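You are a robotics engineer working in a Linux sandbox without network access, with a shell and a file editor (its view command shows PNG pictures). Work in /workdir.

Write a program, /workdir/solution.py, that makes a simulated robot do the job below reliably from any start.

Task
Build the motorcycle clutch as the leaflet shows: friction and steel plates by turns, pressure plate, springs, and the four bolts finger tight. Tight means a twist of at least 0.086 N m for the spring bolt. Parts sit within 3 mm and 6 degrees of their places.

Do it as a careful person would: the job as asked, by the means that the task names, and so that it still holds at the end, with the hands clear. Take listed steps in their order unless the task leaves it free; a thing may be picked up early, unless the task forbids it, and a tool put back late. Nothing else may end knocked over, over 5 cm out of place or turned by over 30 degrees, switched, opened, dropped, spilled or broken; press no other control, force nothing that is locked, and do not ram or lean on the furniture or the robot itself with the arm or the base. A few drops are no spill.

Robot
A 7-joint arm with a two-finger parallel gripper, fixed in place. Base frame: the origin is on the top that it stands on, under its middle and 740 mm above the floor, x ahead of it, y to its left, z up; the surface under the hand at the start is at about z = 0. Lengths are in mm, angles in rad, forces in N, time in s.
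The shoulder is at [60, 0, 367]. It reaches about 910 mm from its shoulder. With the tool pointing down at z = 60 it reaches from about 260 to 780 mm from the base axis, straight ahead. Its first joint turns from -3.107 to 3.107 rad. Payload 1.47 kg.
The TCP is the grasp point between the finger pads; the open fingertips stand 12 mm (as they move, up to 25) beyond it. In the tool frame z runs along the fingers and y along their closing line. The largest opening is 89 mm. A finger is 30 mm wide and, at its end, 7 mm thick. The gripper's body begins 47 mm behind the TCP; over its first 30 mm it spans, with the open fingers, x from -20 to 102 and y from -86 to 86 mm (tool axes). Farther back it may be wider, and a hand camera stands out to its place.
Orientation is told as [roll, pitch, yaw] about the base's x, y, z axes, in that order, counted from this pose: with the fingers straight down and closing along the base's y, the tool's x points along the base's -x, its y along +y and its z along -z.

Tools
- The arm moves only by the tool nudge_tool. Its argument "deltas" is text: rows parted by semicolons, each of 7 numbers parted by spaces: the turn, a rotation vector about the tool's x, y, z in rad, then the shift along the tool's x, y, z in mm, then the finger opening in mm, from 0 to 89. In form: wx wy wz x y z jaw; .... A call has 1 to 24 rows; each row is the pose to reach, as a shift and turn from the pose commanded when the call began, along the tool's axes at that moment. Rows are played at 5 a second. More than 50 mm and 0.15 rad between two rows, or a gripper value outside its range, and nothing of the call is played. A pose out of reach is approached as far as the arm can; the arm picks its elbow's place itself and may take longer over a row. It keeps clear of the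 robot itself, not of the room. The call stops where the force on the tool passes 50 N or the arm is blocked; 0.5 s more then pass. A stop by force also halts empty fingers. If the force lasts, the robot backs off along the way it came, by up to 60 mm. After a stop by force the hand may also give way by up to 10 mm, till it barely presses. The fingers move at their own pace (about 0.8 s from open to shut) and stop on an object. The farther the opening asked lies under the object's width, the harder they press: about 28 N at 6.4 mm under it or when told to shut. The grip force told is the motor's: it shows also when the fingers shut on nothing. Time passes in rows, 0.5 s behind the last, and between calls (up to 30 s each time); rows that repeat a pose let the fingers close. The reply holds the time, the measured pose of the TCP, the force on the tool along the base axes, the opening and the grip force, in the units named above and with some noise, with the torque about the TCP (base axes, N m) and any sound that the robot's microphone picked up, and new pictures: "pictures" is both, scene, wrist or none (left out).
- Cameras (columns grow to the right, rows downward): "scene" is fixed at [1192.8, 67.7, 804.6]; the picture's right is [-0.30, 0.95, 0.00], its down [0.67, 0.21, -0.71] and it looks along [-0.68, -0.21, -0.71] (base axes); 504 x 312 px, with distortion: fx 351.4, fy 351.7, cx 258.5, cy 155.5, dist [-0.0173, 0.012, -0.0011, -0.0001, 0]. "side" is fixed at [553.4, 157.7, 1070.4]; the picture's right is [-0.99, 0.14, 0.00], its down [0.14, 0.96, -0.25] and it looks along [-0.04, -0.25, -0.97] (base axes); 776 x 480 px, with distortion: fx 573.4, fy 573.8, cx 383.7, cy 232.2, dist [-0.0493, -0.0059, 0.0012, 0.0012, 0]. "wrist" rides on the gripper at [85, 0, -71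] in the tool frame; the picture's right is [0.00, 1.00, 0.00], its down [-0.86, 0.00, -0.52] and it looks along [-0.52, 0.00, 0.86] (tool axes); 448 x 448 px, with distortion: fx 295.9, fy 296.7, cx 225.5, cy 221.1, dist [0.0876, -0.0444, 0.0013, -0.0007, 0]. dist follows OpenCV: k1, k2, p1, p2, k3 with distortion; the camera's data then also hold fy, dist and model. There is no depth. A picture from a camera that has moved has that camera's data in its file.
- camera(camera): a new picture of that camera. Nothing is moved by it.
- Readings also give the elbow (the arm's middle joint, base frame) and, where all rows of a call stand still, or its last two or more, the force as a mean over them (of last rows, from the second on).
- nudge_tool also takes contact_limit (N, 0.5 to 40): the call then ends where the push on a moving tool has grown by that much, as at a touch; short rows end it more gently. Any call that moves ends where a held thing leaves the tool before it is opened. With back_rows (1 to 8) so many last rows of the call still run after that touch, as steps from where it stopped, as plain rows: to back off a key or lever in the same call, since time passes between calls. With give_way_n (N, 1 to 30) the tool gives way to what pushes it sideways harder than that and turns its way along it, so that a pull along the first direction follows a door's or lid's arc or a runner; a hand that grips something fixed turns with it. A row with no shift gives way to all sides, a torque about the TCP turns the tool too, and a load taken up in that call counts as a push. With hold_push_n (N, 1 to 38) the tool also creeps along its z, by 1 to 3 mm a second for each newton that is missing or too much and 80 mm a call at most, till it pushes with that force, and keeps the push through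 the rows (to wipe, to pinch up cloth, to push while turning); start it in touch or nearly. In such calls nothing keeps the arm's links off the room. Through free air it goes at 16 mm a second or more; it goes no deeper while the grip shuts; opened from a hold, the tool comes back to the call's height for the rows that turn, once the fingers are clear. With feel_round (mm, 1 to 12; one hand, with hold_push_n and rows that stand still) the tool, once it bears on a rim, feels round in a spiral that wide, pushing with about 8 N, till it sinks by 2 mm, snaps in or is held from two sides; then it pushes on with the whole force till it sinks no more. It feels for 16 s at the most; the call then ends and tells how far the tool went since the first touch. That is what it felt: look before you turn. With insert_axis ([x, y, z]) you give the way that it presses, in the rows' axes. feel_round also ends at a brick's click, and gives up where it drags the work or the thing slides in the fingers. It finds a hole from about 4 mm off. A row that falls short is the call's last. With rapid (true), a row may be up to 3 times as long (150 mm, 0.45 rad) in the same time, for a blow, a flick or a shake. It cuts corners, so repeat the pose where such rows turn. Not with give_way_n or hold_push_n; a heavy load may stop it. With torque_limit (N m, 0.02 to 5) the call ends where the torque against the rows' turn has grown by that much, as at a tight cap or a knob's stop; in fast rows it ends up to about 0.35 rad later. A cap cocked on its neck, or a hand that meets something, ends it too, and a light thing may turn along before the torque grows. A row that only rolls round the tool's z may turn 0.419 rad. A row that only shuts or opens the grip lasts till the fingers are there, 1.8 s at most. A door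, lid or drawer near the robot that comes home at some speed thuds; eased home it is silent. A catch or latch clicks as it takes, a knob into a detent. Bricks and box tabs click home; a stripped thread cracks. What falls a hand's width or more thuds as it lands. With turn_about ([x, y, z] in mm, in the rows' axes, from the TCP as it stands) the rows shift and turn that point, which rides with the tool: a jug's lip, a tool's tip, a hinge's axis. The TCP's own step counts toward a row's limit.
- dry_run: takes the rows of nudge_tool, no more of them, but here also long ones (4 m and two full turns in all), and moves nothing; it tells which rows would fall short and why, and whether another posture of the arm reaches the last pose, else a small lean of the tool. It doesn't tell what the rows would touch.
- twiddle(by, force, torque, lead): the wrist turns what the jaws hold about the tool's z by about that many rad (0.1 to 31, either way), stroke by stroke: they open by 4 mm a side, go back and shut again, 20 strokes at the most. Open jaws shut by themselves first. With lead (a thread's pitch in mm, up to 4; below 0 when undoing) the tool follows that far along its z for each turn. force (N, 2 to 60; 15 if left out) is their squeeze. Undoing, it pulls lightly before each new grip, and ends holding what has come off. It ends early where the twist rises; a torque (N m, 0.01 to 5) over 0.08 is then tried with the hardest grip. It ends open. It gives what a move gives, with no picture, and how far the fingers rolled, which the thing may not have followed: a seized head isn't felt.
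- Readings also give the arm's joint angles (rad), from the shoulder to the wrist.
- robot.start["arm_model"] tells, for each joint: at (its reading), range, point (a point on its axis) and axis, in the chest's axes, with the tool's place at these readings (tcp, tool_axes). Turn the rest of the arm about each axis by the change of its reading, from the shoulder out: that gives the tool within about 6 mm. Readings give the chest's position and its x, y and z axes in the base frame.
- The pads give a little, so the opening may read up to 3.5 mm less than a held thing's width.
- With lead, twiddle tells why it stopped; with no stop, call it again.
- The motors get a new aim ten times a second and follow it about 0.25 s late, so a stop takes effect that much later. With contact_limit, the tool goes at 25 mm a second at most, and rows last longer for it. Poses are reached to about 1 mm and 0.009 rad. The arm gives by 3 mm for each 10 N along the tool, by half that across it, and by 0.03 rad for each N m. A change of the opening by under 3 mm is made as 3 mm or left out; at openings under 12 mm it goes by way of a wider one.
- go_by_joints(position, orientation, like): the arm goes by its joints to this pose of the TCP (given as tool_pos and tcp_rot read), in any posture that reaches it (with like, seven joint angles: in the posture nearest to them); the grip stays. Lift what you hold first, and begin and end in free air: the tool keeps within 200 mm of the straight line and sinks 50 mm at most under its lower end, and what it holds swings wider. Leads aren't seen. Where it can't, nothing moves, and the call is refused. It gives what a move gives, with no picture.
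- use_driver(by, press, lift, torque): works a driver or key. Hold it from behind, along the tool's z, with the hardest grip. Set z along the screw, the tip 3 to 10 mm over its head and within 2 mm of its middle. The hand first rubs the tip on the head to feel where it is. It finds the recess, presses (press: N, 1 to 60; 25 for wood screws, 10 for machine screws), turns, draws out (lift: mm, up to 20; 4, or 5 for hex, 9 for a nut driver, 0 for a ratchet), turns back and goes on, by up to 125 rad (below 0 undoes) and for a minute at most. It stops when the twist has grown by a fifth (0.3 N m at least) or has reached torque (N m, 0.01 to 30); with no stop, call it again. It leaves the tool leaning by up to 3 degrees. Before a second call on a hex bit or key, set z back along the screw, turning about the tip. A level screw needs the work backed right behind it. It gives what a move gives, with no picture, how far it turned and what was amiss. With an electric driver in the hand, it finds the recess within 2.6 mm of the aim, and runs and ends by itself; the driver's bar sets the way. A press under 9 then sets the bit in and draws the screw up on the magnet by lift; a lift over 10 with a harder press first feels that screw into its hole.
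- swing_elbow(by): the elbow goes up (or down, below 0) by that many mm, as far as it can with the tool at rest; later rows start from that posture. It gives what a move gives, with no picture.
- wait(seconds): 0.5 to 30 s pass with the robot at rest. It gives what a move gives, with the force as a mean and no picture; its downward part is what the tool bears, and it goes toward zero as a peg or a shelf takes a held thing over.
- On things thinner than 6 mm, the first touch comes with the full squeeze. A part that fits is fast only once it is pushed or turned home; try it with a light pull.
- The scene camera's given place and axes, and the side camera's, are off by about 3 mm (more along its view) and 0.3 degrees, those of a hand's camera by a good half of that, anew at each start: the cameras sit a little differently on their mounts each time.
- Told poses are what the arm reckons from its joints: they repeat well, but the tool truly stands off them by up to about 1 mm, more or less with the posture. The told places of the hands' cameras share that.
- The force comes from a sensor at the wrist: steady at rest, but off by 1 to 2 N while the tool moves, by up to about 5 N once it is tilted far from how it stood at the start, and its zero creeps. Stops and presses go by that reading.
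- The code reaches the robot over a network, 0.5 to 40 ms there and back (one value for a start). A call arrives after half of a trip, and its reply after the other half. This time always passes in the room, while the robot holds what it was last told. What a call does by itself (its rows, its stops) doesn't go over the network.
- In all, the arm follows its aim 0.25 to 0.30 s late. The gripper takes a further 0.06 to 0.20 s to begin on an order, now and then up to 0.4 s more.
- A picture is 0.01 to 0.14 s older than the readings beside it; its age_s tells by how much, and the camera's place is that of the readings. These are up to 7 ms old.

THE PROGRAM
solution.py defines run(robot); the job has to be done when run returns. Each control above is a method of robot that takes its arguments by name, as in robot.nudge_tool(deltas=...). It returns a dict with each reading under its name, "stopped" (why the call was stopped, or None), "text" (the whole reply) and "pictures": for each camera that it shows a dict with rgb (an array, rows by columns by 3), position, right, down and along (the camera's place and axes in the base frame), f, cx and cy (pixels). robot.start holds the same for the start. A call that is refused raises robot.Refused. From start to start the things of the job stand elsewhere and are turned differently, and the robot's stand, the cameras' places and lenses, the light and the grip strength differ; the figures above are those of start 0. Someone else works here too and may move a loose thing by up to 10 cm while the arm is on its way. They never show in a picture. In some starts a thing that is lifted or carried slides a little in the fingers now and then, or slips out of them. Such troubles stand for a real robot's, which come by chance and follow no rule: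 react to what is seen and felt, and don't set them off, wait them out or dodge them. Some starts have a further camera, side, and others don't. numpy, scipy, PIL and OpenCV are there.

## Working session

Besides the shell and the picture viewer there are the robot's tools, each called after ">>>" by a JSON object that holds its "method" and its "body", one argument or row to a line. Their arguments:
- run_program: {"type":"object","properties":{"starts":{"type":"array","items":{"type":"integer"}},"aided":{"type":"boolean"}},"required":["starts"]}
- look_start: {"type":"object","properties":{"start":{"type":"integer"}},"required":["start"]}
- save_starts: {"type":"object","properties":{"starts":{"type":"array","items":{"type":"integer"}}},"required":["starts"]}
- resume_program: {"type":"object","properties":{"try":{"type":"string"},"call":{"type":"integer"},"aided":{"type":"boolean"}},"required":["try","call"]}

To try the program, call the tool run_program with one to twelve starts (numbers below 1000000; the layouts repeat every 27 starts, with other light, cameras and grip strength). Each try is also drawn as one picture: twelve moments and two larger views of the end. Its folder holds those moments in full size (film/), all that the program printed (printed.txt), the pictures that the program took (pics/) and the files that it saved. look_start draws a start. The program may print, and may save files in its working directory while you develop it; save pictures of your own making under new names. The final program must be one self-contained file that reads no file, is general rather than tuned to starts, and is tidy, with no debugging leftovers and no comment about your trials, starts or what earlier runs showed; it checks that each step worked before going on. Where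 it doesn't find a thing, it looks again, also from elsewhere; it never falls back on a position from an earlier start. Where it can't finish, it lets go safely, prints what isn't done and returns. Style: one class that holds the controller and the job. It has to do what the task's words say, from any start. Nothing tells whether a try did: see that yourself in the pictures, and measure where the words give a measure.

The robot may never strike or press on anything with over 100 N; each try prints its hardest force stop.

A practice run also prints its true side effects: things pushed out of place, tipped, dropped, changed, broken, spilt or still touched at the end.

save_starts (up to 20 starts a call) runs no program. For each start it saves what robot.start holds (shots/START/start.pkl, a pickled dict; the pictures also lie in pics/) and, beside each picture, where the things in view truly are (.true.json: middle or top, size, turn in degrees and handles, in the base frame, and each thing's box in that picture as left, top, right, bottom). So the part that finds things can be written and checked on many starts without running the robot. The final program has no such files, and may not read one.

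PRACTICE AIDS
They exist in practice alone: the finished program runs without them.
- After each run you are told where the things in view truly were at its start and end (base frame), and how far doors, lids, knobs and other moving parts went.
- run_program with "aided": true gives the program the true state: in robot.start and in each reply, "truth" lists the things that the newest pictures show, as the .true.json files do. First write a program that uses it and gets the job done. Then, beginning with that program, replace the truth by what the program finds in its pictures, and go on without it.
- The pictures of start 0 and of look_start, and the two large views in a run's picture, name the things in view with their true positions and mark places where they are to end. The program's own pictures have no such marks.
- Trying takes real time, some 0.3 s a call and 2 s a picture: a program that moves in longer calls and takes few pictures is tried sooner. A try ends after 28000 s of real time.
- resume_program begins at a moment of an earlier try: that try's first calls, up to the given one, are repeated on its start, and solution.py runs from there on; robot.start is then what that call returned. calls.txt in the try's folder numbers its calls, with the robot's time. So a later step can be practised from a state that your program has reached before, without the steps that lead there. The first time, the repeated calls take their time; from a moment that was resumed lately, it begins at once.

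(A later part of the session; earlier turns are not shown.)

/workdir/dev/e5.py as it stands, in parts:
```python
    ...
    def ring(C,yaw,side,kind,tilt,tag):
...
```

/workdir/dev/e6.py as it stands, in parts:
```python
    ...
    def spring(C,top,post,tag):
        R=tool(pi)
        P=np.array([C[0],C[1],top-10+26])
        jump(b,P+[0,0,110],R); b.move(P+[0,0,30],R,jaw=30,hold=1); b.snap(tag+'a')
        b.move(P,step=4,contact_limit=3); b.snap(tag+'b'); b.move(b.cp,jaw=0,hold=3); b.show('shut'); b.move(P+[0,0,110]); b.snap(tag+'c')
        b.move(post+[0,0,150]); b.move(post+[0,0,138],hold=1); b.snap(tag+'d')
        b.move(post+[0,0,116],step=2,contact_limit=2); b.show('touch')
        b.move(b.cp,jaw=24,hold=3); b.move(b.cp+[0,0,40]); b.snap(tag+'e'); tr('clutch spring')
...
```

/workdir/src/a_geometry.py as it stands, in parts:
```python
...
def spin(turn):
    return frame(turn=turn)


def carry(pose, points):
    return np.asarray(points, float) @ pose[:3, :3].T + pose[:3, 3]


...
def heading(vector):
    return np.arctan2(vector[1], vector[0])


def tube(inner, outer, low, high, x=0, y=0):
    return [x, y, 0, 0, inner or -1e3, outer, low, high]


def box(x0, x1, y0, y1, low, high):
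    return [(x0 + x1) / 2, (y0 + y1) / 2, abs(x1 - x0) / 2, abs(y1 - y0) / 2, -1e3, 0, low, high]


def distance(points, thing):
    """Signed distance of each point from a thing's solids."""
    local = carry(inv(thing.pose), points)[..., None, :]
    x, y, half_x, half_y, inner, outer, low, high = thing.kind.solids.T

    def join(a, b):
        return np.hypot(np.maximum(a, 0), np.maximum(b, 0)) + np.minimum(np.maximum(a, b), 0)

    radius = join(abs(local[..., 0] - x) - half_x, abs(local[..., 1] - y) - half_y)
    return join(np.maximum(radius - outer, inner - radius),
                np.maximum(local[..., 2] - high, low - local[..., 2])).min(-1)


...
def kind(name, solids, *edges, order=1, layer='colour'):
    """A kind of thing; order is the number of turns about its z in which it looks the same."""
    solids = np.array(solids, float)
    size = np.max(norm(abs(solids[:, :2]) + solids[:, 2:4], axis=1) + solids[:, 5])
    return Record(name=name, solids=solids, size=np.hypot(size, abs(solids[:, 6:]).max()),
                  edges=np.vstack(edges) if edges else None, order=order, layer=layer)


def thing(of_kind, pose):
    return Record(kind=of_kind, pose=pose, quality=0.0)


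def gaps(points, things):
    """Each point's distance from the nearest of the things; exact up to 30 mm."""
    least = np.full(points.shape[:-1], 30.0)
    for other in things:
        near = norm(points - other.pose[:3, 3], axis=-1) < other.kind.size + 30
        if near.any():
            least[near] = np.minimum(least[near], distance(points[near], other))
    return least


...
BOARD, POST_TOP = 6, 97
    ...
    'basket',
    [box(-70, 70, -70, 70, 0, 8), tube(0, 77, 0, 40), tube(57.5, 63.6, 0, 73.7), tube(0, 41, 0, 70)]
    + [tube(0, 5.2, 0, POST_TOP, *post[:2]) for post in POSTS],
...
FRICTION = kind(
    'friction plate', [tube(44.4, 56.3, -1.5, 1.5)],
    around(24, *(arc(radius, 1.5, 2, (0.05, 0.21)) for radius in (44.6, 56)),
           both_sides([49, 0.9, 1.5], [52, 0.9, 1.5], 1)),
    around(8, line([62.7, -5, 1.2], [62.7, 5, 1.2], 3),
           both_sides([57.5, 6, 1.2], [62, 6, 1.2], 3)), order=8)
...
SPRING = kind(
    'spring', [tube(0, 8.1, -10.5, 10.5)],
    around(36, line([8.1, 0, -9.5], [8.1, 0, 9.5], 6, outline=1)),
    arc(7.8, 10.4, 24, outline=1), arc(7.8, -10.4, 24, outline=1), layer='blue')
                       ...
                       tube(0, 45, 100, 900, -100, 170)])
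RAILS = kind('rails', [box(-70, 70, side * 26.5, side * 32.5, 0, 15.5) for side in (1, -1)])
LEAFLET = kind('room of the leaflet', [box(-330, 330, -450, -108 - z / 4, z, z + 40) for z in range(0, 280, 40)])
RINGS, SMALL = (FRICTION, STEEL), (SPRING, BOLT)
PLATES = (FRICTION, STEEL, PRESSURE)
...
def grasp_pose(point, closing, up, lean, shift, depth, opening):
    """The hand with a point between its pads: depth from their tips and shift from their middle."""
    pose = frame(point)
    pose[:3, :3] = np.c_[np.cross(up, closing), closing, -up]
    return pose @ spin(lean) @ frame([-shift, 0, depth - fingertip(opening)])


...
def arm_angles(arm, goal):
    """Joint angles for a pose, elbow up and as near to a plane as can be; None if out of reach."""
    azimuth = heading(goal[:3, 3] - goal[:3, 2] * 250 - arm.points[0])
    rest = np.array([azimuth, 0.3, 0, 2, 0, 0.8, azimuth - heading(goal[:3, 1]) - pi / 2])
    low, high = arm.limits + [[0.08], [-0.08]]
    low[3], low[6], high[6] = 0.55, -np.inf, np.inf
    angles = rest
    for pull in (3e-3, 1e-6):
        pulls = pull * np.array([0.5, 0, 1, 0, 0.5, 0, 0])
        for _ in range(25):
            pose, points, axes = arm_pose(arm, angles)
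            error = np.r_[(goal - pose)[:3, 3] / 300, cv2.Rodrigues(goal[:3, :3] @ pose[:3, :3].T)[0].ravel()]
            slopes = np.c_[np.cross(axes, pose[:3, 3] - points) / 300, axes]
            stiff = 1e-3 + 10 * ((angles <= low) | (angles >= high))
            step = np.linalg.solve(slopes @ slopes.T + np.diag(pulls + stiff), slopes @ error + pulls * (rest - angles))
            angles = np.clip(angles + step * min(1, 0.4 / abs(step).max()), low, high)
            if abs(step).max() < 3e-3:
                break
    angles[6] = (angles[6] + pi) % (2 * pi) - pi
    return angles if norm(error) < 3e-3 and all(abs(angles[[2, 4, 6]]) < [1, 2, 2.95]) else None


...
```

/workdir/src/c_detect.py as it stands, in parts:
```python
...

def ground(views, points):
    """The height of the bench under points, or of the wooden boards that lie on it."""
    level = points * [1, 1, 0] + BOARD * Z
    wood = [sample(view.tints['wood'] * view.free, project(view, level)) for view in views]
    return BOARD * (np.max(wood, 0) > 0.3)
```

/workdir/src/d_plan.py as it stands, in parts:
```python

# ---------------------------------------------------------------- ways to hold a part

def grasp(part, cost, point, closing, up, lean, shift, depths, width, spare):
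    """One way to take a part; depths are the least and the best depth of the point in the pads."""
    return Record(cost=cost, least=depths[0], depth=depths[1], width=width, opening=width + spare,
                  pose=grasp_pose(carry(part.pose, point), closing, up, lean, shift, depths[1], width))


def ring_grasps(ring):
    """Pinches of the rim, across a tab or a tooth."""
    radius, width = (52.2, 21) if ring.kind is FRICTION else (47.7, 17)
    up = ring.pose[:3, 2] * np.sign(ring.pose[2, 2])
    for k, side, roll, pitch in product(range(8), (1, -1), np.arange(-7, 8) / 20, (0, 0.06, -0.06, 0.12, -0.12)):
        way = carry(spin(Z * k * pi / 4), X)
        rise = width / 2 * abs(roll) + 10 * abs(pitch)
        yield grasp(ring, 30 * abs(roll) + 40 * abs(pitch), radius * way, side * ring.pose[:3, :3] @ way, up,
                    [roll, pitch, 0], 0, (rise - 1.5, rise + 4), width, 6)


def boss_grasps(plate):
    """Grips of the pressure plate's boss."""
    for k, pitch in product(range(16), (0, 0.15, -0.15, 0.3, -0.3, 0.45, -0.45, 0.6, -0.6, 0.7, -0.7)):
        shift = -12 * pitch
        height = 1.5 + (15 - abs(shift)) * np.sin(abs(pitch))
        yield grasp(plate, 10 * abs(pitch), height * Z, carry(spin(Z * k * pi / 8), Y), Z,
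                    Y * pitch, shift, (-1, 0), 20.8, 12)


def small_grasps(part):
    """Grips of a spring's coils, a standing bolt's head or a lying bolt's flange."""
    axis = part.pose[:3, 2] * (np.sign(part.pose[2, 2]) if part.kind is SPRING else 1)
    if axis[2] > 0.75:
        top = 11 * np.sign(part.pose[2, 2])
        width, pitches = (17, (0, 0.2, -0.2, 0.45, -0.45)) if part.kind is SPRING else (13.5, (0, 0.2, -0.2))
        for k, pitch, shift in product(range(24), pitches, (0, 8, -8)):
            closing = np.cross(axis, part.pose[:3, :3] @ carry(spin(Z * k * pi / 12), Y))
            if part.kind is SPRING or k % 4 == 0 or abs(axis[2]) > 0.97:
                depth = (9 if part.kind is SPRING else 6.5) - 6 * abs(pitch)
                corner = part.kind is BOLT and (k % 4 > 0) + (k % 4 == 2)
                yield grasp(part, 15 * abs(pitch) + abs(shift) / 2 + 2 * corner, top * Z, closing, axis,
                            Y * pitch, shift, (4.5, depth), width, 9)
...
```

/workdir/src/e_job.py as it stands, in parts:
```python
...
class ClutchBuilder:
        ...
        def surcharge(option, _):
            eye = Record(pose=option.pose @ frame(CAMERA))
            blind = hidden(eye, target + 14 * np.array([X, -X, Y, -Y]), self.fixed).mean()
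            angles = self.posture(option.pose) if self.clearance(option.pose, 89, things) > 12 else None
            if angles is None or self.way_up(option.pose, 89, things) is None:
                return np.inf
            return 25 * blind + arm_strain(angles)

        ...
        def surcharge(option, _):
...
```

View /workdir/v/m.png

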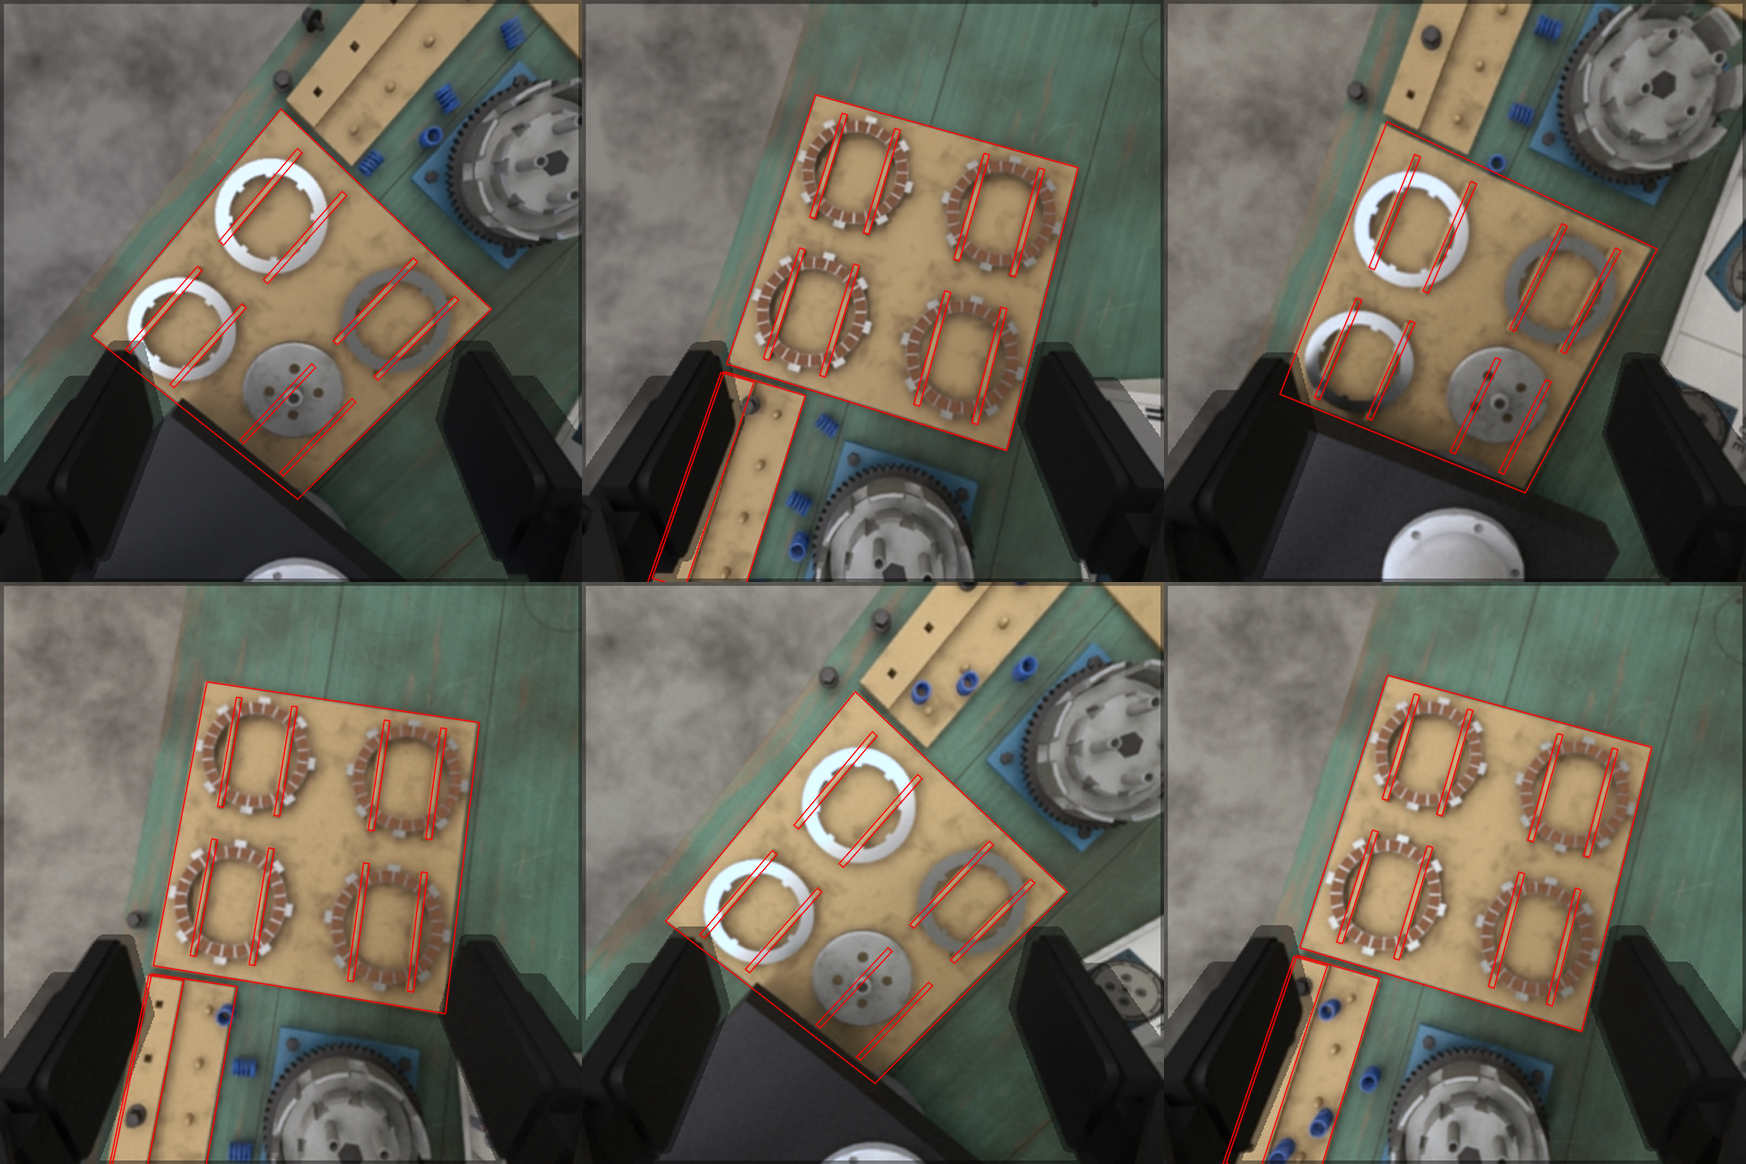

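```bash
cd /workdir; python3 - <<'E'
p='src/a_geometry.py'; s=open(p).read()
s=s.replace("""RAILS = kind('rails', [box(-70, 70, side * 26.5, side * 32.5, 0, 15.5) for side in (1, -1)])
""","""GROUND = kind('bench and boards', [box(-900, 900, -900, 900, -40, 0), box(-100, 100, 122, 210, 0, BOARD),
                                   box(108, 417, -90, 210, 0, BOARD), box(-417, -108, -90, 210, 0, BOARD)])
RACKS = kind('rails, bar and pegs',
             [box(x - 60, x + 60, y - 3, y + 3, 0, 16) for x in (-340, -185, 185, 340) for y in (-50, 10, 110, 170)]
             + [box(-100, 100, 175, 210, 0, 14)] + [tube(0, 3.5, 0, 16, x, 144) for x in (-75, -25, 25, 75)])
""")
s=s.replace("""    local = carry(inv(thing.pose), points)[..., None, :]
    x, y, half_x, half_y, inner, outer, low, high = thing.kind.solids.T
""","""    local = carry(inv(thing.pose), points)[..., None, :]
    x, y, half_x, half_y, inner, outer, low, high = thing.kind.solids.T
""")
s=s.replace("""        near = norm(points - other.pose[:3, 3], axis=-1) < other.kind.size + 30
""","""        near = (abs(carry(inv(other.pose), points) - other.kind.middle) < other.kind.half + 20).all(-1)
""")
s=s.replace("exact up to 30 mm","exact up to 20 mm").replace("np.full(points.shape[:-1], 30.0)","np.full(points.shape[:-1], 20.0)")
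s=s.replace("""    size = np.max(norm(abs(solids[:, :2]) + solids[:, 2:4], axis=1) + solids[:, 5])
    return Record(name=name, solids=solids, size=np.hypot(size, abs(solids[:, 6:]).max()),
""","""    reach = solids[:, 2:4] + solids[:, 5:6]
    low, high = np.c_[solids[:, :2] - reach, solids[:, 6]].min(0), np.c_[solids[:, :2] + reach, solids[:, 7]].max(0)
    return Record(name=name, solids=solids, middle=(low + high) / 2, half=(high - low) / 2,
""")
s=s.replace("return Record(kind=of_kind, pose=pose, quality=0.0)","return Record(kind=of_kind, pose=pose, quality=0.0, tries=0)")
s=s.replace("tube(0, 77, 0, 40), tube(57.5","tube(0, 75, 0, 38), tube(57.5")
s=s.replace("""    azimuth = heading(goal[:3, 3] - goal[:3, 2] * 250 - arm.points[0])
    rest = np.array([azimuth, 0.3, 0, 2, 0, 0.8, azimuth - heading(goal[:3, 1]) - pi / 2])
""","""    wrist = goal[:3, 3] - goal[:3, 2] * 247 - arm.points[0]
    if norm(wrist) > 725:
        return None
    rest = np.array([heading(wrist), 0.3, 0, 2, 0, 0.8, heading(wrist) - heading(goal[:3, 1]) - pi / 2])
""")
open(p,'w').write(s)

p='src/c_detect.py'; s=open(p).read()
s=s[:s.index("\n\ndef ground(")]
open(p,'w').write(s)

open('src/d_plan.py','w').write('''

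# ---------------------------------------------------------------- ways to hold a part

def both_ways(*values):
    return [0, *values, *np.negative(values)]


def grasp(part, cost, point, closing, up, lean, shift, depths, width):
    """One way to take a part; depths are the least and the best depth of the point in the pads."""
    return Record(cost=cost, least=depths[0], depth=depths[1], width=width, opening=width + 6,
                  pose=grasp_pose(carry(part.pose, point), closing, up, lean, shift, depths[1], width))


def ring_grasps(ring):
    """Pinches of the rim, across a tab or a tooth."""
    radius, width = (52.2, 21) if ring.kind is FRICTION else (47.7, 17)
    up = ring.pose[:3, 2] * np.sign(ring.pose[2, 2])
    for k, side, roll, pitch in product(range(8), (1, -1), np.arange(-7, 8) / 20, both_ways(0.06, 0.12)):
        way = carry(spin(Z * k * pi / 4), X)
        rise = width / 2 * abs(roll) + 10 * abs(pitch)
        yield grasp(ring, 30 * abs(roll) + 40 * abs(pitch), radius * way, side * ring.pose[:3, :3] @ way, up,
                    [roll, pitch, 0], 0, (rise + 0.5, rise + 4), width)


def boss_grasps(plate):
    """Grips of the pressure plate's boss."""
    for k, pitch in product(range(16), both_ways(0.15, 0.3, 0.45, 0.6, 0.7)):
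        shift = -12 * pitch
        height = 1.5 + (15 - abs(shift)) * np.sin(abs(pitch))
        yield grasp(plate, 10 * abs(pitch), height * Z, plate.pose[:3, :3] @ carry(spin(Z * k * pi / 8), Y),
                    plate.pose[:3, 2], Y * pitch, shift, (-1, 0), 22)


def standing_grasps(part):
    """Grips of a spring's upper coils or a bolt's head."""
    axis = part.pose[:3, 2] * np.sign(part.pose[2, 2])
    top = 11 * Z * np.sign(part.pose[2, 2])
    pitches = both_ways(0.15, 0.3, 0.45) if part.kind is SPRING else both_ways(0.2)
    for k, pitch, shift in product(range(24), pitches, both_ways(6, 11)):
        closing = part.pose[:3, :3] @ carry(spin(Z * k * pi / 12), X)
        cost = 15 * abs(pitch) + abs(shift) / 2
        if part.kind is SPRING:
            yield grasp(part, cost, top, closing, axis, Y * pitch, shift, (5, 10), 17)
        elif k % 4 == 0:
            yield grasp(part, cost, top, closing, axis, Y * pitch, shift, (4, 7 - 6 * abs(pitch)), 14)


def lying_grasps(part):
    """Grips across a lying spring's coils or a lying bolt's flange."""
    closing = np.cross(part.pose[:3, 2], Z)
    point, width = (0 * Z, 17) if part.kind is SPRING else (Z, 19)
    for side, roll, pitch, shift in product((1, -1), both_ways(0.2), np.arange(-8, 9) * 0.15, both_ways(5, 10)):
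        yield grasp(part, 6 * abs(abs(pitch) - 0.75) + abs(shift) / 9 + 30 * abs(roll), point,
                    side * closing / norm(closing), Z, [roll, pitch, 0], shift, (1.5, 6), width)


def end_grasps(spring):
    """Grips of a lying spring by its ends, good only for moving it."""
    for side, pitch, shift in product((1, -1), both_ways(0.2, 0.4), both_ways(4, 8)):
        yield grasp(spring, 8 + 10 * abs(pitch) + abs(shift) / 4, 0 * Z, side * spring.pose[:3, 2], Z,
                    Y * pitch, shift, (1.5, 6), 22)


def grasps(part):
    if part.kind in PLATES:
        return list(ring_grasps(part) if part.kind in RINGS else boss_grasps(part))
    if (abs(part.pose[2, 2]) if part.kind is SPRING else part.pose[2, 2]) > 0.75:
        return list(standing_grasps(part))
    return [*lying_grasps(part), *(end_grasps(part) if part.kind is SPRING else ())]


def cheapest(options, surcharge):
    """The option with the least cost and surcharge; dear ones are not even looked at."""
    best, least = None, np.inf
    for option in sorted(options, key=lambda option: option.cost):
        if option.cost + 1 > least:
            break
        total = option.cost + surcharge(option, least - option.cost)
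        if total < least:
            best, least, option.total = option, total, total
    return best
''')
E
sed -n '/^BOLT/,/^STAND/p' src/a_geometry.py; grep -n "hex\|13.5\|14" dev/e7.py dev/e6.py | head
```

```text
BOLT = kind(
    'bolt', [tube(0, 2.8, -10.6, 0), tube(0, 9.4, 0, 2), tube(0, 6, 2, 11)],
    around(6, line([6, -3, 11], [6, 3, 11], 3), line([6, 3.5, 3], [6, 3.5, 10], 3)),
    arc(9.4, 2, 24), arc(9.4, 0, 24, outline=1), arc(2.8, -10.6, 8, outline=1),
    around(12, line([2.8, 0, -10], [2.8, 0, -1], 4, outline=1)), order=6)
STAND = kind('stand', [box(-160, 140, -125, 205, 70, 100), tube(0, 75, 100, 430, x=60),
dev/e6.py:20:        b.move(post+[0,0,155],tool(pi)); b.move(post+[0,0,142],hold=1); b.snap(tag+'d')
dev/e6.py:29:    spring([491,145],28,posts[1],'s1')
```

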